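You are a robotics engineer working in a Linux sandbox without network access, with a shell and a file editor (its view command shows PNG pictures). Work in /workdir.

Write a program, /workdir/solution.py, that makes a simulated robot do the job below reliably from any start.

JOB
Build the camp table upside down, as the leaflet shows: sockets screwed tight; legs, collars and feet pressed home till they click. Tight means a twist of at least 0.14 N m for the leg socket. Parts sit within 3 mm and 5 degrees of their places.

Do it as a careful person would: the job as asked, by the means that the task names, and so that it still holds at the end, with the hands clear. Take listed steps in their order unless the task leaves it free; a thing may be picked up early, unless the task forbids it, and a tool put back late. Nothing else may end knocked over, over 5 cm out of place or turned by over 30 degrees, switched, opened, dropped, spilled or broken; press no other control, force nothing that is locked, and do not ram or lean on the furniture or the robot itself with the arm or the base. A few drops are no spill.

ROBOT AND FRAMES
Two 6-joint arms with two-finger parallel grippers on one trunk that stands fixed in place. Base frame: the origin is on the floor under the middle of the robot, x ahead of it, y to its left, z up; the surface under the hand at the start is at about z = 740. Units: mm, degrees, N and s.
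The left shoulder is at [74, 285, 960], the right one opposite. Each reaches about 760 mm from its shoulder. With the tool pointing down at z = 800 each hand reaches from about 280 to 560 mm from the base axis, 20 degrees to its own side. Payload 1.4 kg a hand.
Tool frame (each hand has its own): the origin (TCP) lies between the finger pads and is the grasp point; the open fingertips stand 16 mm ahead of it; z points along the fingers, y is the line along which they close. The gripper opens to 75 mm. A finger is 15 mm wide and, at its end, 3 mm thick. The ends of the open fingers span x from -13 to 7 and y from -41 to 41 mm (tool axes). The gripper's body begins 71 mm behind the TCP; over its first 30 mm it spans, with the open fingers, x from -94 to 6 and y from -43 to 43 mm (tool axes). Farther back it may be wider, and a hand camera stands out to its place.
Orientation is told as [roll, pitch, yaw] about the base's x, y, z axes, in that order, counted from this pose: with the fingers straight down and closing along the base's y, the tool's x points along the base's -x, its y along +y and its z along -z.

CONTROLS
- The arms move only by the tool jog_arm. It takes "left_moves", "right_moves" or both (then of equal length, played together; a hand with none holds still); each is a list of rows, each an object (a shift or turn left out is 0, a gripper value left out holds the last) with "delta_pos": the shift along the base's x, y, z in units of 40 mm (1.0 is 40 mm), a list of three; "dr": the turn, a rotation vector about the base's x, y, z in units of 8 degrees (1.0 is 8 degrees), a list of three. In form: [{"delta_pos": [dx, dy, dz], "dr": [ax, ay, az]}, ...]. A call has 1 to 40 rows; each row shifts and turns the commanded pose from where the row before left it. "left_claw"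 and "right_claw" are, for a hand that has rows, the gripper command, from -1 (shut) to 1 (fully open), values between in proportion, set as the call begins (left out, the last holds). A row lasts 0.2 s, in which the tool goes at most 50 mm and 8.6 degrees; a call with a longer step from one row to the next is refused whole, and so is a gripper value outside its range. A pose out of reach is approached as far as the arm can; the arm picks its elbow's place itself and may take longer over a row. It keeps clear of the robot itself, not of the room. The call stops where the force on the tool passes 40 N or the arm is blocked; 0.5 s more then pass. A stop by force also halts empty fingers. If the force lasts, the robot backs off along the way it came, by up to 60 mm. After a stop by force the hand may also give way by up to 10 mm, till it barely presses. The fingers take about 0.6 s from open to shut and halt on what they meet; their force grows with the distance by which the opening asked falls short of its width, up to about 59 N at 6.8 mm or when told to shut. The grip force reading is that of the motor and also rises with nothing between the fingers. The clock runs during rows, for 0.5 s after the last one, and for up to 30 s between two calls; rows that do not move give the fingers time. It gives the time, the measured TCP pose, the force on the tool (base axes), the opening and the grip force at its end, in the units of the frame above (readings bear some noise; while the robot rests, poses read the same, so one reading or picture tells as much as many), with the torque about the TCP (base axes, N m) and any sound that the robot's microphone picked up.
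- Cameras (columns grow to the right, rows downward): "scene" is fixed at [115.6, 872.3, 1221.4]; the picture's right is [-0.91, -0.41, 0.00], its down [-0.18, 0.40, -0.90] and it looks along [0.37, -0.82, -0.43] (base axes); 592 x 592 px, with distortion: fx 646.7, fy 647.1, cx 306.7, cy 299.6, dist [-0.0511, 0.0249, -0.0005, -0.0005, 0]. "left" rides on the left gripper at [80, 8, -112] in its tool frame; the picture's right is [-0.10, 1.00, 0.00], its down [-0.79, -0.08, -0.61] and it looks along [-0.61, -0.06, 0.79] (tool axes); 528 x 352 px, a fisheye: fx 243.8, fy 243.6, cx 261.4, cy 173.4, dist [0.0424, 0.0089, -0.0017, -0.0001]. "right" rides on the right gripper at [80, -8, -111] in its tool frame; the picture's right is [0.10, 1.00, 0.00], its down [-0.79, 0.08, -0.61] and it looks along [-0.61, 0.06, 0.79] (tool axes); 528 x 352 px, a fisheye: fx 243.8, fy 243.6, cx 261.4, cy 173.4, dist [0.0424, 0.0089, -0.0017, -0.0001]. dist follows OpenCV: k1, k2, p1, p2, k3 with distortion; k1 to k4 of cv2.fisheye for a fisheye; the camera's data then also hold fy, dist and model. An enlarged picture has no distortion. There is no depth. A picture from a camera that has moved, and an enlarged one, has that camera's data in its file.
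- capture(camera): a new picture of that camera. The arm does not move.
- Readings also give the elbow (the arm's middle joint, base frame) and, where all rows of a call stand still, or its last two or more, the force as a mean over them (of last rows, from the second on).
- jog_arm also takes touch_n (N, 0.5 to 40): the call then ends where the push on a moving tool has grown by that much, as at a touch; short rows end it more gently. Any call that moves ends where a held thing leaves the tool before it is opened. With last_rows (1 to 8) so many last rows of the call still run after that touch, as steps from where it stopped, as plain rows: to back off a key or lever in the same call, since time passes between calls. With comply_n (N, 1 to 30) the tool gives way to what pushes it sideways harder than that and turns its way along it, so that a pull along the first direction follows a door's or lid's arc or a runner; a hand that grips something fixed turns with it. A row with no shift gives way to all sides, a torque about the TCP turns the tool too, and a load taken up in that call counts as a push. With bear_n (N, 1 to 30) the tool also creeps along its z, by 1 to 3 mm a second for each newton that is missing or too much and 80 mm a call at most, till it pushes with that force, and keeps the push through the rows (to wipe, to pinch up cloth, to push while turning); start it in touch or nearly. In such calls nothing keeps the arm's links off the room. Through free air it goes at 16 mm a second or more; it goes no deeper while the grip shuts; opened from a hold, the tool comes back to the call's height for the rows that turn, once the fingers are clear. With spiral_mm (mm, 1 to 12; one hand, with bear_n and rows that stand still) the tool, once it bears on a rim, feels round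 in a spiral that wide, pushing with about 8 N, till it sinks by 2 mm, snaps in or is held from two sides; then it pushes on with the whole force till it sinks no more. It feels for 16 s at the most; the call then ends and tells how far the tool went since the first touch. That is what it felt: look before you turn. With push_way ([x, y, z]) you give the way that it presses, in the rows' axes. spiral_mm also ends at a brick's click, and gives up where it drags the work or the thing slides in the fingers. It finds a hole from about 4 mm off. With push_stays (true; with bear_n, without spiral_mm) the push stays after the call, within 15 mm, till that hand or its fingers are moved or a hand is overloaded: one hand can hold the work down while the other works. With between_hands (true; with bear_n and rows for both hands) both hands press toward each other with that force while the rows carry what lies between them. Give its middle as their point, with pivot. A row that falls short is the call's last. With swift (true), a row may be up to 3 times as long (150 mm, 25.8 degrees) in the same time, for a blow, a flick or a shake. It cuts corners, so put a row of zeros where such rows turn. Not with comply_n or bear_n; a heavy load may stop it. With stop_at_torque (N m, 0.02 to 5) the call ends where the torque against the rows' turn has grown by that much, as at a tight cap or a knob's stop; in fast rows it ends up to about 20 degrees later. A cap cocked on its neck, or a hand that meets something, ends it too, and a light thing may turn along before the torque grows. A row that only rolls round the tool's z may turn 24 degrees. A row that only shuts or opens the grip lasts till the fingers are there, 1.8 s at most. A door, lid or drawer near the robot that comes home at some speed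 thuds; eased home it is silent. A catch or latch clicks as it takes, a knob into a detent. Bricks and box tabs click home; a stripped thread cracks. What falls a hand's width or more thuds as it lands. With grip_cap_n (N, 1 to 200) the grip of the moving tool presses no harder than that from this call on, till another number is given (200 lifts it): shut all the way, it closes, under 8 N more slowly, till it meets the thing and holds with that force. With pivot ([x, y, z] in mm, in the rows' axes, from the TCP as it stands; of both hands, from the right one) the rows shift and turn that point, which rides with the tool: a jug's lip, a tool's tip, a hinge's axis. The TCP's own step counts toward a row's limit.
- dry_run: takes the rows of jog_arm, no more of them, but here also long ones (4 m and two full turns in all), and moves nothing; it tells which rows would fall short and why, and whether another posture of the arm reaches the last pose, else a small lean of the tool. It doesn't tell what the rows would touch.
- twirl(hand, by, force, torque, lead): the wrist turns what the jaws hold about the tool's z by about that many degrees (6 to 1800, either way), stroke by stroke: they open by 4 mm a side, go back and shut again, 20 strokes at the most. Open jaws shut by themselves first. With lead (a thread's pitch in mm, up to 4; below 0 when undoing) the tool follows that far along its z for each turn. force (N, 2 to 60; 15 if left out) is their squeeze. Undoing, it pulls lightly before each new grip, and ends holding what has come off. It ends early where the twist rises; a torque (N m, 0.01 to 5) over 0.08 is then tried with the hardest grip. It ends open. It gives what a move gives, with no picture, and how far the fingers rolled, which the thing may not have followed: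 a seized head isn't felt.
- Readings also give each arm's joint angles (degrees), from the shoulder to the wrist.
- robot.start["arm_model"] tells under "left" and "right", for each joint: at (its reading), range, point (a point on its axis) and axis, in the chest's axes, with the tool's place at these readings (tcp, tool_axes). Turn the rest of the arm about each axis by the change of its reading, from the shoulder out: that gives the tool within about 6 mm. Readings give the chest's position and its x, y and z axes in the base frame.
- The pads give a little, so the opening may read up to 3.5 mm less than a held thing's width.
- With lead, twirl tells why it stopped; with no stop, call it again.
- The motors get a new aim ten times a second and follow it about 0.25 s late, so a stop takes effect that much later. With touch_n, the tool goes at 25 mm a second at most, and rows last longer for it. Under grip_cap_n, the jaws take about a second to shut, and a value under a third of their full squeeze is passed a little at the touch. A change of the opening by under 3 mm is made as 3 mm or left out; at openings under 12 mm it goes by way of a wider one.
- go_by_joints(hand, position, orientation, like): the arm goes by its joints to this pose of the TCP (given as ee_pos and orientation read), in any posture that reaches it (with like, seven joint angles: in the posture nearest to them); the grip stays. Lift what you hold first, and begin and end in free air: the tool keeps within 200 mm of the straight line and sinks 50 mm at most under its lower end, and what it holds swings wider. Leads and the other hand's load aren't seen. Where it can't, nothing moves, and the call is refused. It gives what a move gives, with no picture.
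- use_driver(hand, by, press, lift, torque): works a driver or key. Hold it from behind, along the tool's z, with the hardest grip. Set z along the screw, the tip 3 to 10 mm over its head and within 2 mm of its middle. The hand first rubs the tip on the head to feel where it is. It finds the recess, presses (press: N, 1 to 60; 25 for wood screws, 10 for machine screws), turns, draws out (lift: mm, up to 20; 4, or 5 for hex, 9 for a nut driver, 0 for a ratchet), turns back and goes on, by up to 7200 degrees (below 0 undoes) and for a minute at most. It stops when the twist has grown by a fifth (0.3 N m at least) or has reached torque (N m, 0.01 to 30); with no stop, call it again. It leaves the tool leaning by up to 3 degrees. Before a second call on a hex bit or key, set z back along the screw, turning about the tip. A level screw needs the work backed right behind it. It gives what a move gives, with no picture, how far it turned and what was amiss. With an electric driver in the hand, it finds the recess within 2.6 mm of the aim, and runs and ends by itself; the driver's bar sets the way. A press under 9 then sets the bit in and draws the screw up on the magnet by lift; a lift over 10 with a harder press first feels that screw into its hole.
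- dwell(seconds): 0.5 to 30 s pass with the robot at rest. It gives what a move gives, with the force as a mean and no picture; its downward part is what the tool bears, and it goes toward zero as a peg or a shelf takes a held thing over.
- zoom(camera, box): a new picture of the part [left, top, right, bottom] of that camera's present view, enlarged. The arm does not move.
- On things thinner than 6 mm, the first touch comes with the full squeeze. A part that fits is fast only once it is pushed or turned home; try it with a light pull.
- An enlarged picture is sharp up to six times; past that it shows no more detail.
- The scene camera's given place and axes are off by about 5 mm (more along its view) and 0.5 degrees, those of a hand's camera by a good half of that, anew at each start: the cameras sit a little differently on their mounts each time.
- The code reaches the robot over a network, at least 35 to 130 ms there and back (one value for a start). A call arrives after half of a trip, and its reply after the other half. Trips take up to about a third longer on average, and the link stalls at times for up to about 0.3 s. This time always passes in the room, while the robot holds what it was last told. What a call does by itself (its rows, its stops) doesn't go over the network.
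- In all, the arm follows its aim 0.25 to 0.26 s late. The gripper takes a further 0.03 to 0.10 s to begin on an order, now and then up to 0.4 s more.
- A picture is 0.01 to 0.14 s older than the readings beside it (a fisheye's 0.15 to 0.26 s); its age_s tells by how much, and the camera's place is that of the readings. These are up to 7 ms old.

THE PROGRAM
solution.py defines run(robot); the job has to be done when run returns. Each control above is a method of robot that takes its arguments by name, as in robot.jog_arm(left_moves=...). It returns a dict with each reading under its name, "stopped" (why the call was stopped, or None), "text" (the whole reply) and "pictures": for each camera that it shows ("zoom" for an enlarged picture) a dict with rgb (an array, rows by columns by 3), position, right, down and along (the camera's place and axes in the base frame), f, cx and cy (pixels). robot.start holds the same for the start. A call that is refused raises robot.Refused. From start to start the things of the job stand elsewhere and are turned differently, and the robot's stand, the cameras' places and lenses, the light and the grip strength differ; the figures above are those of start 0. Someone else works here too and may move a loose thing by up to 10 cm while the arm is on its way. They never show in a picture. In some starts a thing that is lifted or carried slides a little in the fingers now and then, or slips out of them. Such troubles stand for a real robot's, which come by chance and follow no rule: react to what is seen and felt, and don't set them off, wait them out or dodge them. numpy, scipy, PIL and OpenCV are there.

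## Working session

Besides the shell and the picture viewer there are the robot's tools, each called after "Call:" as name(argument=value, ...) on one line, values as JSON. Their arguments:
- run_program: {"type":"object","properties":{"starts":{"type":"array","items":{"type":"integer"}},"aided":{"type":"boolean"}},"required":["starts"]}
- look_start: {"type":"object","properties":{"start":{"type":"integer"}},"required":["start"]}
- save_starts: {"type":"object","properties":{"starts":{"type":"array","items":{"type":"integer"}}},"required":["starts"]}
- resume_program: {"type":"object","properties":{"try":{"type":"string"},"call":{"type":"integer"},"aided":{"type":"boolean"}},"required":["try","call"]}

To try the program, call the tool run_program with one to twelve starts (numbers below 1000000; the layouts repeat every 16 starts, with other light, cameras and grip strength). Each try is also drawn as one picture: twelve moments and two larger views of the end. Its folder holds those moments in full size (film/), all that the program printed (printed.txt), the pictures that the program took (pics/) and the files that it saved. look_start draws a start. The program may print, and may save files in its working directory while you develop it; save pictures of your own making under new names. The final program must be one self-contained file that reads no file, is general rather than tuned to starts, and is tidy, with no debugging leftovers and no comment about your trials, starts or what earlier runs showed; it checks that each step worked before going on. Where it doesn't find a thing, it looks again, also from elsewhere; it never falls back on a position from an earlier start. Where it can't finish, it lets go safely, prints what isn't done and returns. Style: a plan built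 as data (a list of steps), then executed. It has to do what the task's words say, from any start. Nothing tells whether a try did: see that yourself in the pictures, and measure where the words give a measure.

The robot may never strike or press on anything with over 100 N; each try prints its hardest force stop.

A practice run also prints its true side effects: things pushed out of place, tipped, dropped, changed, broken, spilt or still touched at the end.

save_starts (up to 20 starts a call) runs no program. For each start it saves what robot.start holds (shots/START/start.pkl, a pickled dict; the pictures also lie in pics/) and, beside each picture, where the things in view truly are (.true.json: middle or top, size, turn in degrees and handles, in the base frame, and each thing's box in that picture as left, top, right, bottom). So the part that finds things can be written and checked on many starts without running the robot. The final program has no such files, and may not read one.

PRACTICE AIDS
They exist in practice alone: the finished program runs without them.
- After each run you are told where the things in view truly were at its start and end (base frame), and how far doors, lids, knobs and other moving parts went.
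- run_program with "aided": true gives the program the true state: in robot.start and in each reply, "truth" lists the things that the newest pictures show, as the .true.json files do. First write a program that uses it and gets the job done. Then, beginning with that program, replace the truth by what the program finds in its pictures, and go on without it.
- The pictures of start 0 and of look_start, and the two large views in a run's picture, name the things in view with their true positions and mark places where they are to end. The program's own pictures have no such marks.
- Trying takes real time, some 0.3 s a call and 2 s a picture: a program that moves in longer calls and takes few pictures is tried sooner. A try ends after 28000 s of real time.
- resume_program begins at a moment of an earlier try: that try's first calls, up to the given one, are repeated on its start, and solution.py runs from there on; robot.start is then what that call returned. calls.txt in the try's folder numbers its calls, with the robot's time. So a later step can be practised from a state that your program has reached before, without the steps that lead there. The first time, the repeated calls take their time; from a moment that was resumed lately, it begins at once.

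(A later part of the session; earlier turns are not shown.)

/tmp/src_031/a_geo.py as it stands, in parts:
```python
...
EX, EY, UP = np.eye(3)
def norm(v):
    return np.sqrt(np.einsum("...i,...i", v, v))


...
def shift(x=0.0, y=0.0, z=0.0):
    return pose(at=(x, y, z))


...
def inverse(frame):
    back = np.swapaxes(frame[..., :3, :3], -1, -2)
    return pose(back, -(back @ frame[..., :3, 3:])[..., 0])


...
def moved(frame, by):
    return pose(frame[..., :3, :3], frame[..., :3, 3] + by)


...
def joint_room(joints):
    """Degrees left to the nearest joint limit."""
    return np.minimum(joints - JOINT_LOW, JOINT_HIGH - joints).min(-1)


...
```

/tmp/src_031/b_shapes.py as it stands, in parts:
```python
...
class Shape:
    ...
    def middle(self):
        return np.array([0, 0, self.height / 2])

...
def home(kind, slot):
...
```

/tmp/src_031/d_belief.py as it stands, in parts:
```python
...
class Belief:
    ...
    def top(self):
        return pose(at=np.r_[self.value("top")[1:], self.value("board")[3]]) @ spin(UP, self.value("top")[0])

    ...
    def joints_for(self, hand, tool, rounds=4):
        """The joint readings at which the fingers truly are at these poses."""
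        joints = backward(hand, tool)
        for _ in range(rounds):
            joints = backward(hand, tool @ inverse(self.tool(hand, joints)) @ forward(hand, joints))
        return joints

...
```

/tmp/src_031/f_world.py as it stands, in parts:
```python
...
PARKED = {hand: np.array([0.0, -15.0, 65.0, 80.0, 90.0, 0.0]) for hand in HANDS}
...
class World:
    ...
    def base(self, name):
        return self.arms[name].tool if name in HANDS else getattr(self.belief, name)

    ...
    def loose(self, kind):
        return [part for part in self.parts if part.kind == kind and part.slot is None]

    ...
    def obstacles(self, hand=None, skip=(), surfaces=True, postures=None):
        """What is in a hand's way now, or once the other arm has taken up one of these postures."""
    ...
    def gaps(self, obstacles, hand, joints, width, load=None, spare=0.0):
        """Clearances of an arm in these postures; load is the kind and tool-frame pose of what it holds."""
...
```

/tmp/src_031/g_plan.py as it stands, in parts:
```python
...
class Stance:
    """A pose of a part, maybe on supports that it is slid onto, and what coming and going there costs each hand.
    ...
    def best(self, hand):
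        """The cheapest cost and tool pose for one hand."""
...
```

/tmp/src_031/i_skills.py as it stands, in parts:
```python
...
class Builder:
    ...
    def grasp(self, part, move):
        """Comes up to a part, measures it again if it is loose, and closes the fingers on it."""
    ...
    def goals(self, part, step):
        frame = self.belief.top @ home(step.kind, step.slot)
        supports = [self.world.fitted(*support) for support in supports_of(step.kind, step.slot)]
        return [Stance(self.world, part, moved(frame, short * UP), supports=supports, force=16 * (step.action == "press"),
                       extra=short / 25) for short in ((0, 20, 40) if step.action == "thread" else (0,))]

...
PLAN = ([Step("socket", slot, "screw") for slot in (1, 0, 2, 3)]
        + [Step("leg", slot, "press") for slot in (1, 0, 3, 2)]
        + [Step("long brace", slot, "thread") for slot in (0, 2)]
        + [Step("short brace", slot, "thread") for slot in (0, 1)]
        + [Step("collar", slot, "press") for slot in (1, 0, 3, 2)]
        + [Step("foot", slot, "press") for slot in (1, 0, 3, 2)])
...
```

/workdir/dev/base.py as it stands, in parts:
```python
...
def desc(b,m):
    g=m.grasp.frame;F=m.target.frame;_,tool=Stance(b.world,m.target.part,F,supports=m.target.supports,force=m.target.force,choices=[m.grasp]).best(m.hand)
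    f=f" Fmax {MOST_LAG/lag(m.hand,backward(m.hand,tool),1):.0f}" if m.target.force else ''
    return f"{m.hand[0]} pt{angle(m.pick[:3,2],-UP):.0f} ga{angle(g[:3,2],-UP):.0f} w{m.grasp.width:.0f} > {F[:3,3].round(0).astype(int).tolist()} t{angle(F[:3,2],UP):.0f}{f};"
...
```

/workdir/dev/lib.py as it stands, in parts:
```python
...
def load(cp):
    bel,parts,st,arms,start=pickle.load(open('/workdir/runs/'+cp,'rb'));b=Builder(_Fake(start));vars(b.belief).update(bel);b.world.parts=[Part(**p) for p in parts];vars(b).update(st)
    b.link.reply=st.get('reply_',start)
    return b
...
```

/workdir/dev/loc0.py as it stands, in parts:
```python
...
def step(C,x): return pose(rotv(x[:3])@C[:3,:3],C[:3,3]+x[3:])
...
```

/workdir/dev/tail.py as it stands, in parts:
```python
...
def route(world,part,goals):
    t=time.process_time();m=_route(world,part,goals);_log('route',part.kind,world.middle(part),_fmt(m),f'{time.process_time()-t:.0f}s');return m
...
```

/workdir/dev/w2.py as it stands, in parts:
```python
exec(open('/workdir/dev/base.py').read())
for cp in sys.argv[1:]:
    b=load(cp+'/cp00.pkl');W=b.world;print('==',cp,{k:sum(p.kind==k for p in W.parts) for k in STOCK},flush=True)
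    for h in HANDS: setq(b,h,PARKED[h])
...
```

```bash
cd /workdir && cat src/f_world.py; cat dev/lib.py dev/base.py
```

```text
# ---------------------------------------------------------------- what stands where

TRUNK = (np.eye(4), (-100, -440, 800), (170, 440, 880))
ARM_BASES = [(MOUNT[hand] - 80 * UP, MOUNT[hand] + 70 * UP, 55) for hand in HANDS]
PARKED = {hand: np.array([0.0, -15.0, 65.0, 80.0, 90.0, 0.0]) for hand in HANDS}
WATCHING = {hand: backward(hand, pointing(40 * SIDE[hand], 10, MOUNT[hand] + (230, 50, 90))) for hand in HANDS}


@dataclass(eq=False)
class Part:
    """A thing with its pose relative to the board, the top or a hand; the slot is the corner it is on.

    While it is held, its refuge is the base, pose and slot that it may fall back to.
    """
    kind: str
    base: str = "board"
    local: np.ndarray = None
    slot: int = None
    turned: float = 0.0
    done: bool = False
    refuge: tuple = None


def balls(points, radius):
    points = np.reshape(points, (-1, 3))
    return np.c_[points, np.full(len(points), radius)]


def spaced(start, end, step):
    return np.linspace(start, end, 2 + int(np.max(np.abs(np.subtract(end, start))) / step))


@functools.cache
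def hand_balls(width):
    """Balls (x, y, z, radius) that cover the fingers, the gripper and its camera, in the tool frame."""
    sections, cover = np.array(FINGER)[::-1], []
    for z in (16, 12, 8, 3, -3, -11, -19, -27, -35, -44, -53, -58, -63):
        least, front, back = (np.interp(z, sections[:, 0], sections[:, k]) for k in (1, 2, 3))
        step, radius, least = (5, 0, least) if z > -12 else (11, 2, np.interp(z, (-63, -27, -12), (-94, -54, -26)))
        face = np.vstack([spaced((7, 0, z), (least, 0, z), step), spaced((7, front, z), (least, back, z), step)])
        cover += [balls((face + [0, width / 2, 0]) * [1, side, 1], radius) for side in (1, -1)]
    half = max(43, width / 2 + 26) - 7
    for z in (-71, -93):
        cover.append(balls([(x, y, z) for x in spaced(-87, 0, 16) for y in spaced(-half, half, 16)], 11))
    cover.append(balls(spaced((-TOOL_OFFSET, 0, -120), (-TOOL_OFFSET, 0, -190), 25), 36))
    cover.append(balls(spaced((-10, 0, -128), (75, 0, -122), 12), 13))
    cover.append(balls(carry(EYE, [(x, y, z) for x in (-15, 0, 15) for y in (-15, 0, 15) for z in (-5, -18)]), 7))
    return np.vstack(cover)


@functools.cache
def part_balls(kind):
    cover = []
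    for start, end, radius in SHAPES[kind].cylinders:
        axis = spaced(start, end, 7)
        thin = radius < 9
        cover.append(balls(axis if thin else axis[:, None] + np.c_[radius * RING[::4], np.zeros(12)], radius * thin))
    return np.vstack(cover)


def carry_balls(frames, cover):
    centres = cover[:, :3] @ np.swapaxes(frames[..., :3, :3], -1, -2) + frames[..., None, :3, 3]
    return np.concatenate([centres, np.broadcast_to(cover[:, 3:], centres.shape[:-1] + (1,))], -1)


def link_balls(hand, joints):
    """Balls that cover the elbow, the forearm and the wrist."""
    _, points, axes = chain(hand, joints)
    elbow, wrist, cross = (points[..., k, :] for k in (2, 3, 4))
    centres = [elbow + share * (wrist - elbow) for share in np.linspace(0, 1, 6)]
    centres += [cross, cross - 62 * SIDE[hand] * axes[..., 4, :]]
    return np.concatenate([np.stack(centres, -2), np.full(elbow.shape[:-1] + (len(centres), 1), 48.0)], -1)


def bulk_balls(hand, joints, tools):
    """Balls that cover an arm and its gripper, without the fingers."""
    cover = hand_balls(0)
    return np.concatenate([carry_balls(tools, cover[cover[:, 3] > 2]), link_balls(hand, joints)], -2)


def signed_distance(beyond):
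    return norm(np.maximum(beyond, 0)) + np.minimum(beyond.max(-1), 0)


class Obstacles:
    """Boxes (frame, low corner, high corner) and cylinders (start, end, radius)."""

    FAR = 25.0

    def __init__(self, boxes, cylinders):
        self.boxes = [(inverse(frame @ shift(*np.add(low, high) / 2)), np.subtract(high, low) / 2)
                      for frame, low, high in boxes]
        starts, ends, self.radii = (np.array(column, float) for column in zip(*cylinders))
        self.centres, self.axes, self.halves = (starts + ends) / 2, unit(ends - starts), norm(ends - starts) / 2

    def gap(self, covers):
        """The least distance from each set of balls to any obstacle, up to FAR."""
        gaps = np.full(len(covers), self.FAR)
        for first in range(0, len(covers), 64):
            some = covers[first:first + 64].astype(np.float32)
            points, radii = some[..., :3].reshape(-1, 3), some[..., 3].ravel()
            least = np.full(len(points), self.FAR, np.float32)
            for back, half in self.boxes:
                beyond = np.abs(points @ back[:3, :3].T.astype(np.float32) + back[:3, 3].astype(np.float32)) - half
                near = np.flatnonzero(np.maximum(np.maximum(beyond[:, 0], beyond[:, 1]), beyond[:, 2]) < radii + self.FAR)
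                least[near] = np.minimum(least[near], signed_distance(beyond[near]) - radii[near])
            reach = np.hypot(self.halves, self.radii) + self.FAR
            rows, k = np.nonzero(cdist(points, self.centres) < reach + radii[:, None])
            offset = points[rows] - self.centres[k]
            along = np.sum(offset * self.axes[k], -1)
            aside = norm(offset - along[:, None] * self.axes[k])
            distance = signed_distance(np.c_[aside - self.radii[k], np.abs(along) - self.halves[k]]) - radii[rows]
            np.minimum.at(least, rows, distance.astype(np.float32))
            gaps[first:first + 64] = least.reshape(len(some), -1).min(1)
        return gaps


class World:
    """The known things. Whim is how much chance the planner adds to its costs, to try another way after a setback."""

    def __init__(self, belief, arms):
        self.belief, self.arms, self.whim = belief, arms, 0.0
        self.parts = [Part(kind, "board", shift(*cup)) for cup in CUPS for kind in ("cup", "leg")]
        self.parts += [Part("stud", "top", shift(*corner, TOP_THICK), slot) for slot, corner in enumerate(CORNERS)]
        self.parts += [Part(kind, "board", shift(0, y, 7)) for kind, y in CRADLES]

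    def base(self, name):
        return self.arms[name].tool if name in HANDS else getattr(self.belief, name)

    def frame(self, part):
        return self.base(part.base) @ part.local

    def mouth(self, part):
        return carry(self.frame(part), SHAPES[part.kind].mouth)

    def middle(self, part):
        return carry(self.frame(part), SHAPES[part.kind].middle)

    def ground(self, frame, radius=0.0):
        return "top" if self.level(frame[:3, 3], radius) > self.belief.board[2, 3] else "board"

    def put(self, part, frame, hand=None):
        part.base = hand or self.ground(frame)
        part.local = inverse(self.base(part.base)) @ frame

    def without(self, parts):
        world = copy.copy(self)
        world.parts = [part for part in self.parts if part not in parts]
        return world

    def fitted(self, kind, slot):
        return next((part for part in self.parts if (part.kind, part.slot) == (kind, slot)), None)

    def stack(self, part):
        """A part and whatever shares its upright axis."""
        return [other for other in self.parts if norm((self.frame(other) - self.frame(part))[:2, 3]) < 6]

    def level(self, points, radius=0.0):
        """The height of the highest surface within a radius of each point."""
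        board, top = self.belief.board, self.belief.top
        on_top, on_board = ((np.abs(carry(inverse(frame), points)[..., :2]) < half + radius).all(-1)
                            for frame, half in ((top, TOP_HALF), (board, BOARD_HALF)))
        return board[2, 3] + np.where(on_top, TOP_THICK, np.where(on_board, 0, -BOARD_THICK))

    def rest(self, kind, frame, radius=0.0):
        """This pose, raised or lowered until the part touches what is under it."""
        corners = carry(frame, SHAPES[kind].vertices)
        corners = np.vstack([corners, (corners[len(RING):] + corners[:-len(RING)]) / 2])
        return moved(frame, UP * (self.level(corners, radius) - corners[:, 2]).max())

    def room(self, cover):
        """How far some balls are from the nearest known thing."""
        return self.obstacles(surfaces=False).gap(cover[None])[0]

    def loose(self, kind):
        return [part for part in self.parts if part.kind == kind and part.slot is None]

    def held(self, hand):
        return next((part for part in self.parts if part.base == hand), None)

    def mask(self, view, skip=(), within=np.inf):
        """Hides the arms and the known things, as far as they are within a distance of the camera."""
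        bodies = [carry(self.belief.board @ LEAFLET[0], block(*LEAFLET[1:]))]
        bodies += [carry(self.frame(part), vertices[::1 + len(vertices) // 16]) for part in self.parts
                   if part not in skip for _, vertices in SHAPES[part.kind].pieces]
        for arm in self.arms.values():
            bodies += [ball[:3] + block((-35,) * 3, (35,) * 3) for ball in link_balls(arm.hand, arm.joints)[:6]]
            if view.distance(self.belief.camera(arm.hand, arm.joints)[:3, 3]) > 30:
                bodies += [carry(arm.tool, vertices) for vertices in hand_pieces(arm.width) + [CAMERA_BODY]]
        for vertices in bodies:
            if view.distance(vertices.mean(0)) < within:
                view.hide(vertices, 2.5)

    def obstacles(self, hand=None, skip=(), surfaces=True, postures=None):
        """What is in a hand's way now, or once the other arm has taken up one of these postures."""
        board, top = self.belief.board, self.belief.top
        boxes = [TRUNK, (board @ LEAFLET[0], *LEAFLET[1:]), (board, (-900, -900, -500), (900, TABLE_LOW[1] + 10, 900))]
        if surfaces:
            boxes += [(board, (TABLE_LOW[0], -900, -90), (900, 900, -BOARD_THICK)),
                      (board, (*-BOARD_HALF, -20), (*BOARD_HALF, 0)), (top, (*-TOP_HALF, -9), (*TOP_HALF, TOP_THICK))]
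        cylinders = [(*carry(self.frame(part), [start, end]), radius) for part in self.parts
                     if part not in skip and part.base != hand for start, end, radius in SHAPES[part.kind].cylinders]
        cylinders += [(*carry(top, [(x, -100, TOP_THICK), (x, 100, TOP_THICK)]), 3.5) for x in (-43, 43)]
        cylinders += [(*carry(board, [(x, y, 0), (x, y, 14)]), 9) for kind, y in CRADLES
                      for x in (18 - SHAPES[kind].rod, SHAPES[kind].rod - 18)]
        for other in self.arms.values():
            if hand and other.hand != hand:
                joints = postures[other.hand] if postures else other.joints
                points, tool = chain(other.hand, joints)[1], self.belief.tool(other.hand, joints)
                cylinders += [(points[k], points[k + 1] + 40 * unit(points[k + 1] - points[k]), 65) for k in (1, 2, 3)]
                cylinders += [(*carry(tool, [(-44, 0, -200), (-30, 0, 20)]), 100), (*carry(tool, [(0, 0, -120), (115, 0, -120)]), 40)]
        return Obstacles(boxes, cylinders + ARM_BASES)

    def standoff(self, hand, tool):
        """A tool pose drawn back, within reach, till nothing is between the fingers or near their tips."""
        tools = np.array([tool @ shift(z=-back) for back in np.arange(0, 100, 12)])
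        tools = tools[:max(1, np.cumprod(joint_room(self.belief.joints_for(hand, tools, 2)) > 1).sum())]
        fingers = hand_balls(0)[hand_balls(0)[:, 3] <= 2]
        clear = self.obstacles(hand, surfaces=False, postures=PARKED).gap(carry_balls(tools, fingers)) > 8
        least = min(3, len(tools) - 1)
        return tools[least + clear[least:].argmax()]

    def gaps(self, obstacles, hand, joints, width, load=None, spare=0.0):
        """Clearances of an arm in these postures; load is the kind and tool-frame pose of what it holds."""
        cover = hand_balls(round(width))
        cover = cover + np.outer(cover[:, 3] > 0, [0, 0, 0, spare])
        if load:
            cover = np.vstack([cover, carry_balls(load[1], part_balls(load[0]))])
        tools = self.belief.tool(hand, joints)
        return obstacles.gap(np.concatenate([carry_balls(tools, cover), link_balls(hand, joints)], -2))


import glob,os
_src=os.environ.get('SRC','/workdir/src')
for _f in sorted(glob.glob(_src+'/[a-z]_*.py')): exec(compile(open(_f).read(),_f,'exec'),globals())
np.set_printoptions(precision=2,suppress=True,linewidth=170)

import pickle
def undump(p):
    def fat(v):
        if isinstance(v,list): return [fat(x) for x in v]
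        if isinstance(v,tuple) and len(v) and isinstance(v[0],str) and v[0]=='view':
            rgb=cv2.imdecode(v[1],1);w=View(dict(v[3],rgb=rgb),v[4]);w.hidden=np.unpackbits(v[2])[:w.hidden.size].reshape(w.hidden.shape).copy();w.slack=v[5];return w
        return v
    return fat(pickle.load(open(p,'rb')))
def draw(v,lines,path=None):
    from PIL import Image
    im=np.clip(v.rgb*(150/max(np.percentile(v.rgb,80),40)),0,255).astype(np.uint8)
    cs,_=cv2.findContours(v.hidden,cv2.RETR_LIST,cv2.CHAIN_APPROX_NONE);cv2.drawContours(im,cs,-1,(255,255,0),1)
    for l in lines:
        for u in v.project(l.points): cv2.circle(im,(int(round(u[0])),int(round(u[1]))),1,(255,0,0),-1)
    if path: Image.fromarray(im).save(path)
    return im
class _Fake:
    def __init__(s,start): s.start=start
def load(cp):
    bel,parts,st,arms,start=pickle.load(open('/workdir/runs/'+cp,'rb'));b=Builder(_Fake(start));vars(b.belief).update(bel);b.world.parts=[Part(**p) for p in parts];vars(b).update(st)
    b.link.reply=st.get('reply_',start)
    return b
def setq(b,h,q):
    T=forward(h,np.array(q,float));a=b.link;a.reply=dict(a.reply)
    a.reply[h+'_ee_pos']=T[:3,3];a.reply[h+'_orientation']=Rotation.from_matrix(T[:3,:3]@np.diag([-1.,1,-1])).as_euler('xyz',degrees=True)
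exec(open('/workdir/dev/lib.py').read())
import sys,json,glob,time
KIT={0:(435,50),1:(435,100),2:(535,0),3:(485,0),4:(535,100),5:(435,200),6:(485,50),7:(535,-50),8:(485,50),9:(385,100),10:(485,50),11:(435,0),12:(535,-50),13:(385,0),14:(385,50),15:(435,50)}
NAMES={'leg socket':'socket','lock collar':'collar','rubber foot':'foot','table leg':'leg','long brace':'long brace','short brace':'short brace'}
def truth_frame(t):
    k=NAMES[t['name']]
    return k,pose(at=t['centre'])@spin(UP,t['yaw']-90*(k not in('long brace','short brace')))@spin(EY,t['tilt'])@shift(*-SHAPES[k].middle)
def fake(s):
    d=pickle.load(open(f'/workdir/shots/{s}/start.pkl','rb'));b=Builder(_Fake(d));b.belief.begin(np.array([0,*KIT[s%16],751.]));W=b.world;seen={}
    for h in HANDS: setq(b,h,PARKED[h])
    for f in glob.glob(f'/workdir/shots/{s}/pics/*.true.json'):
        for t in json.load(open(f))['things']:
            if NAMES[t['name']] in('socket','collar','foot'): seen[tuple(t['centre'])]=truth_frame(t)
    for k,F in seen.values(): p=Part(k,'board',None);W.put(p,F);W.parts.append(p)
    return b
def desc(b,m):
    g=m.grasp.frame;F=m.target.frame;_,tool=Stance(b.world,m.target.part,F,supports=m.target.supports,force=m.target.force,choices=[m.grasp]).best(m.hand)
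    f=f" Fmax {MOST_LAG/lag(m.hand,backward(m.hand,tool),1):.0f}" if m.target.force else ''
    return f"{m.hand[0]} pt{angle(m.pick[:3,2],-UP):.0f} ga{angle(g[:3,2],-UP):.0f} w{m.grasp.width:.0f} > {F[:3,3].round(0).astype(int).tolist()} t{angle(F[:3,2],UP):.0f}{f};"
def restore(s,state):
    d=pickle.load(open(f'/workdir/shots/{s%16}/start.pkl','rb'));b=Builder(_Fake(d));bel,parts,reply=state
    vars(b.belief).update(bel);b.world.parts=[Part(**p) for p in parts];b.link.reply={**d,**reply};return b
def truths(s):
    out=[]
    for f in glob.glob(f'/workdir/shots/{s%16}/pics/*.true.json'):
        for t in json.load(open(f))['things']:
            if NAMES[t['name']] in('socket','collar','foot'): out.append((NAMES[t['name']],tuple(np.array(t['centre'])-[*KIT[s%16],751]),t['tilt']))
    return sorted(set(out))
```

```bash
cd /workdir && W=200 dev/o 031_start66 55 100 | head -50; echo; W=200 dev/o 031_start63 60 90 | head -40
```

```text
[57 99] identify [ 725. -285.5 754.8] ['socket', 'foot'] -> foot [ 746.3 -285.3 751.3] tilt 1 q0.98
[57 99] fetch_early [socket/1 socket/0 socket/2 socket/3 leg/1 leg/0]
[57 99] make_room [<foot board None>]
[57 99] shift_aside <foot board None> M(right ga20+ w23 [-3.2 0. 27.2] S[ 444.8 -319.2 750.8]t0)
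[57 99] grasp <foot board None> M(right ga20+ w23 [-3.2 0. 27.2] S[ 444.8 -319.2 750.8]t0)
[60 108] remeasure right <foot board None>
[61 108] refit foot [ 554.3 -187.1 763.1] tilt 1.0 q0.84 v1.0 moved [ 0.1 -0.4 -0.4 2.2 -0.2 0.1]
[69 119] place right <foot right None> S[ 444.8 -319.2 750.8]t0
[72 121] fit foot [ 440. -319.3 812.7] tilt 0.0 q0.73 n58 moved [ 0.2 -0.5 0. 0.7 0.6 -0. ]
[73 123] lower [ 440.9 -320. 778.5] -1
[77 128] CHECKPOINT cp00 pics 46 cpu 63
[77 128] perform socket/1
[77 128] screw socket/1
[77 128] deliver socket/1
[77 128] route socket [ 362.6 -103.7 760.5] [M(right ga60+ w24 [-8.2 0. 39.1] S[617.1 135.8 757.2]t0)] 1s
[77 128] grasp <socket board None> M(right ga60+ w24 [-8.2 0. 39.1] S[617.1 135.8 757.2]t0)
[80 137] remeasure right <socket board None>
[81 137] refit socket [ 362.9 -105.3 760.5] tilt 72.6 q0.98 v1.0 moved [-1.6 0.3 0.5 0.4 -1.7 -0.2]
[85 144] place right <socket right None> S[617.1 135.8 757.2]t0
[85 144] SETBACK the socket can't be put there as it is held
[85 144] FAILED _perform2 socket/1 the socket can't be put there as it is held
[85 144] recover
[85 144] free_hand right
[87 146] put_away right <socket right None>
[87 146] place right <socket right None> S[ 483.2 -267.1 751.4]t0
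[90 151] fit socket [ 474.1 -266.6 822. ] tilt 2.4 q0.86 n82 moved [ 0.6 1.9 0.1 -0. 0.4 -1.6]
[91 153] lower [ 474.6 -267.5 792.2] -1
[97 160] CHECKPOINT cp01 pics 50 cpu 69
[97 160] perform socket/0
[97 160] screw socket/0
[97 160] deliver socket/0
[97 160] route socket [ 483. -267.1 771.8] [M(right ga40+ w24 [-6.1 0. 37.8] S[ 618.6 -124.5 757.8]t0)] 0s
[97 160] grasp <socket board None> M(right ga40+ w24 [-6.1 0. 37.8] S[ 618.6 -124.5 757.8]t0)
[100 164] remeasure right <socket board None>

[61 111] identify [ 547.6 -298.2 754.6] ['socket', 'foot'] -> foot [ 547.3 -283.7 761.9] tilt 180 q0.60
[62 111] identify [ 543.2 -352.7 754.6] ['socket', 'foot'] -> foot [ 539.7 -340.9 764.7] tilt 20 q0.78
[65 120] identify [ 575.4 -327.7 754.6] ['socket', 'foot'] -> foot [ 568.9 -341.5 761.6] tilt 85 q0.50
[66 120] identify [ 580.8 -262.9 754.6] ['socket', 'foot'] -> foot [ 567.5 -287.3 762. ] tilt 0 q0.64
[69 131] identify [ 292.2 -243.7 755.9] ['socket', 'foot'] -> socket [ 291.7 -240.7 766.1] tilt 97 q0.81
[69 131] fetch_early [socket/1 socket/0 socket/2 socket/3 leg/1 leg/0]
[69 131] CHECKPOINT cp00 pics 51 cpu 111
[69 131] perform socket/1
[69 131] screw socket/1
[69 131] deliver socket/1
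[69 131] route socket [ 301. -171.6 766.2] [M(right ga60+ w24 [-8.2 0. 39.1] S[519.6 177.7 757.9]t0)] 0s
[69 131] grasp <socket board None> M(right ga60+ w24 [-8.2 0. 39.1] S[519.6 177.7 757.9]t0)
[72 178] remeasure right <socket board None>
[73 178] refit socket [ 298.6 -171.5 766.3] tilt 97.4 q0.98 v1.0 moved [-0.3 -0. 0.3 -2.4 0.1 0.1]
[77 185] place right <socket right None> S[519.6 177.7 757.9]t0
[77 185] SETBACK the socket can't be put there as it is held
[77 185] FAILED _perform2 socket/1 the socket can't be put there as it is held
[77 185] recover
[77 185] free_hand right
[79 187] put_away right <socket right None>
[79 187] place right <socket right None> S[433.9 -67.2 757.9]t0
[82 193] fit socket [425.2 -70.6 830.1] tilt 2.8 q1.00 n77 moved [ 1.1 -2.3 0. 0.9 0.6 -1.5]
[83 196] lower [425.8 -72. 798.5] -1
[88 202] CHECKPOINT cp01 pics 55 cpu 116
[88 202] perform socket/0
[88 202] screw socket/0
[88 202] deliver socket/0
[88 202] route socket [433.4 -67.6 778.1] [M(left ga40+ w24 [-6.1 0. 37.8] S[517.6 -82.8 758.1]t0)] 0s
[88 202] grasp <socket top None> M(left ga40+ w24 [-6.1 0. 37.8] S[517.6 -82.8 758.1]t0)
```

```bash
cd /workdir && cat > /tmp/x1.py <<'E'
exec(open('/workdir/dev/base.py').read())
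import resource
for run in ('031_start66','031_start63','031_start64'):
    b=load(run+'/cp00.pkl');W=b.world;step=PLAN[0]
    target=(b.belief.top@home(step.kind,step.slot))[:3,3]
    part=min(W.loose('socket'),key=lambda p:norm(W.middle(p)-target))
    m=route(W,part,b.goals(part,step));print(run,[desc(b,x) for x in m], resource.getrusage(0).ru_maxrss/1e3)
    m=m[0];rng=np.random.default_rng(0)
    for k in range(6):
        e=rng.normal(0,1.0,3)*(k>0)*(1,0,1)
        g=replace(m.grasp,frame=inverse(shift(*e)@inverse(m.grasp.frame)))
        out=[]
        for spare in (0,-1.5,-3):
            st=Stance(W,part,m.target.frame,supports=m.target.supports,force=0,choices=[g],spare=spare)
            c,t=st.best(m.hand);out.append(round(float(c),2))
        j=b.belief.joints_for(m.hand,np.array([t,moved(t,st.rise*UP),t@shift(z=-36)]),2)
        print(e,out,joint_room(j),W.gaps(W.obstacles(m.hand,[part],postures=PARKED),m.hand,j,g.opening))
E
OMP_NUM_THREADS=1 python /tmp/x1.py;  W=200 dev/o 031_start66 77 86 all
```

```text
031_start66 ['r pt60 ga60 w24 > [617, 136, 757] t0;'] 110.964
[ 0. -0.  0.] [2.22, 1.77, 1.45] [16.54 16.13 36.45] [ 1.54 25.   19.54]
[ 0.1  -0.    0.36] [2.07, 1.62, 1.38] [16.78 16.35 36.57] [ 1.81 25.   19.81]
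[ 1.3  0.  -0.7] [2.1, 1.65, 1.53] [15.39 14.92 35.8 ] [ 2.32 25.   20.32]
[-1.27 -0.    0.04] [inf, 2.07, 1.62] [17.12 16.77 36.8 ] [ 0.46 25.   18.46]
[-2.33 -0.   -1.25] [inf, inf, 2.29] [16.58 16.31 36.53] [-1.1 24.1 16.9]
[-0.73 -0.   -0.32] [inf, 2.05, 1.6] [16.62 16.24 36.51] [ 0.75 25.   18.75]
031_start63 ['r pt60 ga60 w24 > [520, 178, 758] t0;'] 111.816
[ 0. -0.  0.] [1.61, 1.16, 0.85] [50.13 49.9  62.57] [ 1.55 25.   19.55]
[ 0.1  -0.    0.36] [1.49, 1.04, 0.79] [50.25 50.01 62.66] [ 1.82 25.   19.82]
[ 1.3  0.  -0.7] [1.41, 0.96, 0.84] [49.57 49.32 62.1 ] [ 2.33 25.   20.33]
[-1.27 -0.    0.04] [inf, 1.52, 1.07] [50.42 50.22 62.83] [ 0.48 25.   18.48]
[-2.33 -0.   -1.25] [inf, inf, 1.57] [20.42 19.51 32.84] [-1.09 24.11 16.91]
[-0.73 -0.   -0.32] [inf, 1.46, 1.01] [50.17 49.96 62.62] [ 0.76 25.   18.76]
031_start64 ['r pt90 ga90 w40 > [390, -246, 768] t96;', 'r pt60 ga60 w24 > [521, 184, 758] t0;'] 136.232
[ 0. -0.  0.] [0.23, 0.23, 0.23] [54.3  47.54 47.29] [ 7.8 25.  25. ]
[ 0.1  -0.    0.36] [0.21, 0.21, 0.21] [54.22 47.46 47.21] [ 8.16 25.   25.  ]
[ 1.3  0.  -0.7] [0.26, 0.26, 0.26] [54.28 47.54 47.3 ] [ 7.1 25.  25. ]
[-1.27 -0.    0.04] [0.22, 0.22, 0.22] [54.44 47.66 47.41] [ 7.84 25.   25.  ]
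[-2.33 -0.   -1.25] [0.29, 0.29, 0.29] [54.81 48.03 47.78] [ 6.56 25.   25.  ]
[-0.73 -0.   -0.32] [0.24, 0.24, 0.24] [54.45 47.68 47.43] [ 7.48 25.   25.  ]
[77 128] CHECKPOINT cp00 pics 46 cpu 63
[77 128] perform socket/1
[77 128] screw socket/1
[77 128] deliver socket/1
[77 128] route socket [ 362.6 -103.7 760.5] [M(right ga60+ w24 [-8.2 0. 39.1] S[617.1 135.8 757.2]t0)] 1s
[77 128] grasp <socket board None> M(right ga60+ w24 [-8.2 0. 39.1] S[617.1 135.8 757.2]t0)
[78 134] . grip [ 428.3 -318.4 810. ] lag [-0. -0.2 0.1 1.2 -0. 1.2] F [0.6 0.7 0.1] Mz 0.01 w 38.2
[80 137] obs r True tool/top moved [-0. -0.3 0.1 1. 0.2 0.5] top [ 0.4 532.9 5. ] board [ 0.4 533.4 6.2 751.4]
[80 137] remeasure right <socket board None>
[81 137] refit socket [ 362.9 -105.3 760.5] tilt 72.6 q0.98 v1.0 moved [-1.6 0.3 0.5 0.4 -1.7 -0.2]
[81 137] = True
[84 142] . grip [ 378. -102.1 774.1] lag [0.1 0.1 0.2 0. 0.1 0.1] F [-0.1 -0.6 0.6] Mz 0.02 w 23.8
[85 144] place right <socket right None> S[617.1 135.8 757.2]t0
[85 144] hover right <socket right None> S[617.1 135.8 757.2]t0
[85 144] SETBACK the socket can't be put there as it is held
[85 144] FAILED _perform2 socket/1 the socket can't be put there as it is held
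[85 144] recover
[85 144] free_hand right
[86 145] . ease [ 381.5 -101.8 806.2] lag [-0.2 0.4 -0.1 -3. -1.2 0. ] F [-1.7 -0.9 1.2] Mz 0.01 w 23.8
```

```bash
cd /workdir && cat dev/replay.py dev/u3.py; cat src/h_find.py; sed -n 1,120p src/c_vision.py
```

```text
exec(open('/workdir/dev/base.py').read())
from PIL import Image
def picture(f):
    d=json.load(open(f));d['rgb']=np.array(Image.open(f[:-4]+'png').convert('RGB'));return d
def setpose(b,h,T):
    a=b.link;a.reply=dict(a.reply);a.reply[h+'_ee_pos']=T[:3,3];a.reply[h+'_orientation']=Rotation.from_matrix(T[:3,:3]@np.diag([-1.,1,-1])).as_euler('xyz',degrees=True)
class Replay:
    def __init__(s,run):
        s.dir=d='/workdir/runs/'+run;s.files=sorted(glob.glob(d+'/pics/*.json'),key=lambda f:int(f.split('/')[-1].split('_')[0]))
        first={h:picture(f'{d}/pics/000_{h}.json') for h in HANDS};s.files=[f for f in s.files if '/000_' not in f]
        calls=[l.split() for l in open(d+'/calls.txt') if l[0].isdigit()];shots=[int(c[0]) for c in calls if c[3] in('capture','zoom')]
        jogs=[l.split() for l in open(d+'/jog.txt')];s.seats={};s.calls=dict(zip(s.files,shots))
        for h in HANDS:
            for f,n in zip(s.files,shots):
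                js=[j for j in jogs if j[1]==h and int(j[0])<n]
                if f.endswith(h+'.json') and js: s.seats[h]=inverse(forward(h,np.array(js[-1][-6:],float)))@camera_pose(json.load(open(f)));break
        start={'pictures':first}
        class L: reply=start
        class B: link=L
        for h in HANDS: setpose(B,h,camera_pose(first[h])@inverse(s.seats[h]))
        start={**B.link.reply,'left_grip_width':74.9,'right_grip_width':74.9}
        s.b=b=Builder(_Fake(start));b.link.call=s.call;s.k=-1;s.made=s.zooms=0
        b.lookouts=lambda arm,t,dist,count,*a,**k:(b.look(arm) for _ in range(count) if s.next_hand()==arm.hand)
        for a in b.arms.values(): a.follow=lambda *a:None
        ends=[int(l[1:].split()[0]) for l in open(d+'/out.txt') if 'CHECKPOINT' in l or 'CAPPED' in l or 'fetch_early' in l and 0]
        s.end=ends[0]
    def next_wide(s): return next((k for k in range(s.k+1,len(s.files)) if 'zoom' not in s.files[k]),None)
    def next_hand(s):
        k=s.next_wide();return None if k is None or s.calls[s.files[k]]>s.end else s.files[k].split('_')[-1][:-5]
    def call(s,control,camera,box=None):
        if control=='capture':
            s.k=s.next_wide();assert camera in s.files[s.k],(camera,s.files[s.k]);s.wide=p=picture(s.files[s.k])
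            if camera!='scene':
                setpose(s.b,camera,camera_pose(p)@inverse(s.seats[camera]))
                if s.b.belief.state.any() and s.k>3: setq(s.b,'left' if camera=='right' else 'right',PARKED['left'])
            return {'pictures':{camera:p}}
        s.zooms+=1;box=np.array(box,float);mid=(box[:2]+box[2:])/2;half=(box[2]-box[0])/2
        ray=camera_pose(s.wide)[:3,:3]@lens_rays(s.wide,getattr(s,'want',mid));best=(1e9,None)
        for f in s.files[s.k+1:s.next_wide()]:
            z=json.load(open(f));u=lens_pixels(z,ray@camera_pose(z)[:3,:3]);e=np.abs(u-264).max()
            if e<best[0]: best=(e,f)
        if best[0]<150: return {'pictures':{'zoom':picture(best[1])}}
        s.made+=1;r=lens_rays(s.wide,np.array([box[:2],box[2:],box[[0,3]],box[[2,1]]]));r=r[:,:2]/np.maximum(r[:,2:],0.15);lo,hi=r.min(0),r.max(0);f=528/(hi-lo).max()
        p={k:s.wide[k] for k in('position','right','down','along')};p.update(f=f,cx=264-f*(lo+hi)[0]/2,cy=264-f*(lo+hi)[1]/2)
        g=np.stack(np.meshgrid(np.arange(528.),np.arange(528.)),-1);u=lens_pixels(s.wide,lens_rays(p,g)).astype(np.float32)
        p['rgb']=cv2.remap(s.wide['rgb'],u[...,0],u[...,1],cv2.INTER_CUBIC);return {'pictures':{'zoom':p}}
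exec(open('/workdir/dev/replay.py').read())
exec(open('/workdir/dev/s5.py').read().split('\n',1)[1].replace("if __name__=='__main__'","if 0"))
TT=pickle.load(open('/workdir/dev/TT.pkl','rb'))
_id=identify;LOG=[]
def identify(world,view,point,kinds):
    k,f=_id(world,view,point,kinds);LOG.append((view,k,f,point,kinds));return k,f
for run in sys.argv[1:]:
    t0=time.process_time();s=int(run.split('start')[1]);R=Replay(run);b=R.b;b.get_bearings();W=b.world;R.made=R.zooms=0
    T=TT.get(16+s%16) or [(k,np.array(c),t) for k,c,t in truths(s)];doubts=[];views=0;LOG.clear();acc=[]
    _cu=b.close_up
    def cu(arm,points,skip):
        R.want=lens_pixels(arm.lens,carry(inverse(b.belief.camera(arm.hand,arm.joints)),np.mean(points,0)));return _cu(arm,points,skip)
    b.close_up=cu
    while R.next_hand() and b.missing(STOCK):
        arm=b.arms[R.next_hand()];view=b.look(arm);views+=1;n=len(W.parts);b.inspect(arm,view,doubts);acc+=[views]*(len(W.parts)-n)
    out=[]
    for p,v in zip(W.parts[16:],acc):
        c=carry(inverse(b.belief.board),W.middle(p));tilt=angle(W.frame(p)[:3,2],UP)
        t=min(T,key=lambda t:norm(t[1]-c));ok=norm(t[1]-c)<6 and t[0]==p.kind and abs(t[2]-tilt)<15
        out.append(f"{p.kind[0]}{v}" if ok else f"?{p.kind[0]}{v}{c.round().astype(int).tolist()}t{tilt:.0f}")
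    print(run,s%16,'views',views,'zooms',R.zooms,'made',R.made,f'{time.process_time()-t0:.0f}s',*out,'MISSING',b.missing(STOCK),flush=True)
    for d in doubts:
        if W.room(balls(d.middle,0))>5: print('     doubt',d.kind,carry(inverse(b.belief.board),d.middle).round(),f't{angle(d.fit.frame[:3,2],UP):.0f} q{d.fit.quality:.2f} v{d.share:.2f}')
    sheet([(v,k,f.frame,f"{k[0]}{angle(f.frame[:3,2],UP):.0f} q{f.quality:.2f} v{shown(v,k,f.frame):.2f}") for v,k,f,_,_ in LOG[:48]],f'/tmp/id_{s}.png',8,140)
# ---------------------------------------------------------------- finding loose parts

FAIR_FIT = {"socket": 0.58, "leg": 0.5, "long brace": 0.55, "short brace": 0.55, "collar": 0.45, "foot": 0.68}
LOOKALIKES = {kind: list(kinds) for kinds in (("socket", "foot"), ("collar",), ("leg",), ("long brace", "short brace")) for kind in kinds}
SURVEY = [[(-40, -280), (-60, -440), (-165, -130)],
          [(120, -470), (195, -300), (-165, -330), (195, -390)],
          [(205, -290), (-165, 60), (-150, -530), (195, -345), (60, -540), (0, -200)],
          [(0, 0), (-165, 250), (0, 300), (140, 100), (0, 480), (220, 330), (-160, 480)]]


def disc(diameter):
    return cv2.getStructuringElement(cv2.MORPH_ELLIPSE, (diameter, diameter))


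def streaks(cue, length):
    """What of a map belongs to straight lines of this many cells: edges, rods, shadows and wood grain."""
    wide, found = cv2.dilate(cue, disc(3)), []
    for way in RING[:len(RING) // 2] * (length // 2):
        ends = np.rint([length // 2 - way, length // 2 + way]).astype(int)
        found.append(cv2.morphologyEx(wide, cv2.MORPH_OPEN, cv2.line(np.zeros((length, length), np.uint8), *ends, 1)))
    return np.max(found, 0).clip(0)


def peaks(values, seen, size):
    """How far patches of a map, under so many cells across, rise above what is seen around them."""
    sums, counts = (cv2.blur(np.float32(image), (61, 61)) for image in (values * seen, seen))
    return cv2.morphologyEx(np.float32(np.where(seen, values, sums / (counts + 1e-4))), cv2.MORPH_TOPHAT, disc(size))


def suspects(world, view):
    """Places where something unknown stands out from the table, clearest first, with the kinds it may be."""
    xs, ys = np.arange(TABLE_LOW[0] - 30, 330, 2.0), np.arange(TABLE_LOW[1] + 10, TABLE_HIGH[1], 2.0)
    ground = carry(world.belief.board, np.stack(np.broadcast_arrays(xs[:, None], ys[None], 4.0), -1))
    pixels, rays = view.project(ground), ground - view.frame[:3, 3]
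    colour = view.sample(view.image, pixels)
    seen = (view.sample(view.hidden, pixels, 1) == 0) & (angle(rays, -UP) < 52) & (angle(rays, view.frame[:3, 2]) < 55)
    seen[xs < TABLE_LOW[0] + 6] = False
    dark = peaks(-np.log(colour.max(-1) + 10), seen, 27) / 0.3 * greyness(colour)
    on_wood = peaks(tint(colour, "blue"), seen, 19) * greyness(colour)
    cues = [(tint(colour, "blue") - 0.4, ["collar"]), (tint(colour, "orange") - 0.9, ["leg"]),
            (np.maximum(dark, on_wood), ["socket", "foot"]), (dark, ["long brace", "short brace"])]
    found = []
    for cue, kinds in cues:
        cue = np.float32(cue * seen)
        if not SHAPES[kinds[0]].long:
            cue -= streaks(cue, 35)
        cue = cv2.GaussianBlur(cv2.morphologyEx(cue, cv2.MORPH_OPEN, disc(3)), (0, 0), 2.0)
        for i, j in np.argwhere((cue > 0.4) & (cue == cv2.dilate(cue, disc(19)))):
            near = (slice(max(i - 9, 0), i + 10), slice(max(j - 9, 0), j + 10))
            found.append((cue[i, j] + 9 * (kinds == ["collar"]), np.average(ground[near], (0, 1), cue[near].clip(0) ** 2), kinds))
    return [entry[1:] for entry in sorted(found, key=lambda entry: -entry[0])]


def leans(kind, frame):
    return min(abs(angle(frame[:3, 2], UP) - tilt) for tilt in SHAPES[kind].tilts) > 7


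def refine(world, view, kind, frame):
    """Fits a part from a close guess; it rests on what is under it."""
    tilt = 6 if leans(kind, frame) else 0.7
    fit = fit_shape([view], SHAPES[kind].pieces, world.rest(kind, frame, -1.5), doubt([tilt, tilt, 4], [1.5, 1.5, 0.8]),
                    SHAPES[kind].middle)
    rested = world.rest(kind, fit.frame, -1.5)
    return replace(fit, frame=rested) if abs(rested[2, 3] - fit.frame[2, 3]) < 4 else fit


def grounded(world, view, kind, frame):
    """A pose, sunk along the line of sight till the part rests on something."""
    sight = carry(frame, SHAPES[kind].middle) - view.frame[:3, 3]
    tries = (moved(frame, sight / sight[2] * rise) for rise in range(-18, 19))
    return next((low for low in tries if world.rest(kind, low, -1.5)[2, 3] < low[2, 3] + 0.5), frame)


def lying_at(world, kind, point, tilts):
    """Poses in which a part may lie if its most striking place is at a point."""
    shape = SHAPES[kind]
    striking = np.array([shape.rod, 0, min(shape.middle[2], 44)])
    frames = [resting(kind, tilt, heading, point) for tilt in tilts
              for heading in (range(0, 360, 3 if shape.long else 12) if tilt % 180 or shape.rod else [0])]
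    return [(kind, world.rest(kind, moved(frame, frame[:3, :3] @ (shape.middle - striking)))) for frame in frames]


def identify(world, view, point, kinds):
    """The kind and fit that best explain what lies at a point, in any pose that it can rest in."""
    def fits(candidates, count):
        chosen = []
        for _, kind, frame in search(view, candidates, 28):
            axes = [known[:3, 2] for other, known in chosen if other == kind]
            if len(axes) < count and all(angle(frame[:3, 2], axis) > 25 for axis in axes):
                chosen.append((kind, frame))
        return [(kind, refine(world, view, kind, grounded(world, view, kind, frame))) for kind, frame in chosen]

    def merit(entry):
        kind, fit = entry
        return fit.quality + 0.12 * (kind == "socket") + 0.05 * (fit.frame[2, 2] > 0.9) - 0.06 * leans(kind, fit.frame)

    found = fits([guess for kind in kinds for guess in lying_at(world, kind, point, SHAPES[kind].tilts)], 3)
    if world.level(point, 30) != world.level(point, -30) and not SHAPES[kinds[0]].long:
        found += fits([guess for kind in kinds for guess in lying_at(world, kind, point, (20, 40, 60, 78, 112, 128))], 2)
    return max(found, key=merit)


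def shown(view, kind, frame):
    """The share of a part's outline that a picture shows."""
    hull = cv2.convexHull(np.float32(view.project(carry(frame, SHAPES[kind].vertices))))[:, 0]
    ahead = np.roll(hull, 1, 0)
    return np.average(1 - view.sample(view.hidden, np.linspace(hull, ahead, 7), 1).mean(0), weights=norm(ahead - hull))


@dataclass(eq=False)
class Sighting:
    """What a picture suggests: a kind, its fit, the share of it in view, and where it was seen from."""
    kind: str
    fit: Fit
    share: float
    eye: np.ndarray

    @property
    def middle(self):
        return carry(self.fit.frame, SHAPES[self.kind].middle)

    @property
    def clear(self):
        """Whether it needs no second look; a foot on its side is easily mistaken."""
        enough = self.share > 0.6 if self.kind != "foot" else self.share > 0.85 and self.fit.frame[2, 2] > 0.9
        return enough and self.fit.quality > FAIR_FIT[self.kind] + 0.13

    def bears_out(self, other):
        fair = all(one.fit.quality > FAIR_FIT[one.kind] and one.share > 0.4 for one in (self, other))
        apart = angle(self.eye - self.middle, other.eye - self.middle) > 10
        return fair and apart and self.kind == other.kind and norm(self.middle - other.middle) < 7


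def refit(world, view, part):
    """Fits a known part anew: a loose one may lie a little aside, a fitted one may sit too high or askew."""
    shape, before = SHAPES[part.kind], world.frame(part)
    if part.slot is not None:
        seat = world.belief.top @ home(part.kind, part.slot)
        rises = np.arange(1, 2 if part.kind == "leg" else TRAVEL[part.kind], 8)
        guesses = [seat @ shift(z=rise) @ spin(EY, pitch) for pitch in ((0, -5, 5) if shape.rod else (0,)) for rise in rises]
        return best_fit([view], shape.pieces, guesses, doubt([0.3, 2 if shape.rod else 0.3, 0.3], [0.8, 0.8, 3], seat[:3, :3]))
    if shape.long:
        return fit_shape([view], shape.pieces, before, doubt([0.7, 0.7, 2], [2.5, 2.5, 0.7]), shape.middle)
    turns = (-12, -6, 0, 6, 12) if before[2, 2] < 0.99 else (0,)
    found = search(view, [(part.kind, swung(before, world.middle(part), turn)) for turn in turns], 10)[0][2]
    guesses = [before] + [found] * int(norm((found - before)[:3, 3]) < 18)
    return max((refine(world, view, part.kind, frame) for frame in guesses), key=lambda fit: fit.quality)
# ---------------------------------------------------------------- pictures and edges


def camera_pose(picture):
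    u, _, v = np.linalg.svd(np.c_[picture["right"], picture["down"], picture["along"]])
    return pose(u @ v, picture["position"])


class View:
    """A picture, where it was taken from (slack is that place's covariance), and the pixels to ignore."""

    def __init__(self, picture, frame):
        self.lens = {key: value for key, value in picture.items() if key != "rgb"}
        self.frame, self.slack = frame, 1e-4 * np.eye(3)
        self.rgb = picture["rgb"]
        self.image = cv2.GaussianBlur(self.rgb.astype(np.float32), (0, 0), 0.7)
        self.hidden = np.zeros(self.rgb.shape[:2], np.uint8)
        if self.lens.get("model") == "fisheye":
            rows, columns = np.indices(self.hidden.shape)
            self.hidden[np.hypot(columns - self.lens["cx"], rows - self.lens["cy"]) > self.rgb.shape[1] / 2] = 1

    def project(self, points):
        return lens_pixels(self.lens, (np.asarray(points, float) - self.frame[:3, 3]) @ self.frame[:3, :3])

    def distance(self, point):
        return norm(np.asarray(point) - self.frame[:3, 3])

    def on_level(self, pixels, height):
        """Where the rays through these pixels meet a level plane."""
        rays = lens_rays(self.lens, pixels) @ self.frame[:3, :3].T
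        return self.frame[:3, 3] + rays * ((height - self.frame[2, 3]) / np.minimum(rays[..., 2:], -1e-3))

    def sample(self, image, pixels, outside=0):
        grid = np.clip(pixels, -9999, 9999).astype(np.float32)
        return cv2.remap(image, grid[..., 0], grid[..., 1], cv2.INTER_LINEAR,
                         borderMode=cv2.BORDER_CONSTANT, borderValue=outside)

    def sees(self, points):
        return self.sample(self.hidden, self.project(points).reshape(1, -1, 2), 1)[0] == 0

    def hide(self, vertices, margin=0.0):
        """Masks a convex body, grown by a margin in mm."""
        local = (vertices - self.frame[:3, 3]) @ self.frame[:3, :3]
        if self.lens.get("model") == "fisheye":
            a, b = np.triu_indices(len(local[::1 + len(local) // 12]), 1)
            few = local[::1 + len(local) // 12]
            local = np.vstack([local, (few[a] + few[b]) / 2])
        local = local[local[:, 2] > 0.2 * norm(local)]
        if len(local) > 2:
            pixels = np.clip(lens_pixels(self.lens, local), -5000, 5000)
            hull = cv2.convexHull(np.round(pixels).astype(np.int32))
            cv2.fillConvexPoly(self.hidden, hull, 1)
            grow = int(2 * margin * self.lens["f"] / norm(local).max())
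            cv2.polylines(self.hidden, [hull], True, 1, max(1, grow))

    def without(self, pieces, frame, margin):
        """A copy in which a shape is masked."""
        view = copy.copy(self)
        view.hidden = self.hidden.copy()
        for _, vertices in pieces:
            view.hide(carry(frame, vertices), margin)
        return view


def fisheye_gain(k, t):
    return 1 + t**2 * (k[0] + t**2 * (k[1] + t**2 * (k[2] + t**2 * k[3])))


def radial_gain(k, r2):
    return 1 + r2 * (k[0] + r2 * (k[1] + r2 * k[4]))


def lens_pixels(lens, local):
    flat, depth = local[..., :2], local[..., 2:]
    if lens.get("model") == "fisheye":
        t = np.arctan2(norm(flat)[..., None], depth)
        flat = unit(flat) * t * fisheye_gain(lens["dist"], np.minimum(t, 1.6))
    else:
        flat = flat / np.maximum(depth, 1e-3)
        if lens.get("model"):
            flat = flat * radial_gain(lens["dist"], np.minimum(norm(flat)[..., None] ** 2, 1.5))
    return flat * [lens["f"], lens.get("fy", lens["f"])] + [lens["cx"], lens["cy"]]


def lens_rays(lens, pixels):
    seen = (np.asarray(pixels, float) - [lens["cx"], lens["cy"]]) / [lens["f"], lens.get("fy", lens["f"])]
    flat = seen
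    for _ in range(6 if lens.get("model") else 0):
        r = norm(flat)[..., None]
        flat = seen / (fisheye_gain(lens["dist"], r) if lens["model"] == "fisheye" else radial_gain(lens["dist"], r**2))
    r = norm(flat)[..., None]
    if lens.get("model") == "fisheye":
        return np.concatenate([unit(flat) * np.sin(r), np.cos(r)], -1)
    return unit(np.concatenate([flat, np.ones_like(r)], -1))


TINTS = {"green": np.float32([-1, 2, -1]) / 0.14, "mat": np.float32([-1, 0, 1]) / 0.14,
         "blue": np.float32([-1, 0, 1]) / 0.18, "orange": np.float32([1, -1, 0]) / 0.14}


def mixed(colour, weights=np.ones(3, np.float32)):
    return (colour.reshape(-1, 3) @ weights).reshape(colour.shape[:-1])


def tint(colour, material):
    """About 1 or more where a colour is that of the material rather than grey."""
    return mixed(colour, TINTS[material]) / (mixed(colour) + 25)


def greyness(colour):
    """From 0 to 1: how free a colour is of the tints of wood, collars and the top."""
    return np.clip(3 - 2 * np.maximum(np.abs(tint(colour, "blue")), tint(colour, "green")), 0, 1)


def contrast(material, inside, outside):
    """From 0 to 1: how much a step in colour looks like the rim of this material."""
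    if material in TINTS:
        return np.clip(1.25 * (tint(inside, material) - tint(outside, material)) - 0.25, 0, 1)
    steps = np.log((outside + 8) / (inside + 8))
    darker = mixed(steps) / 3
```

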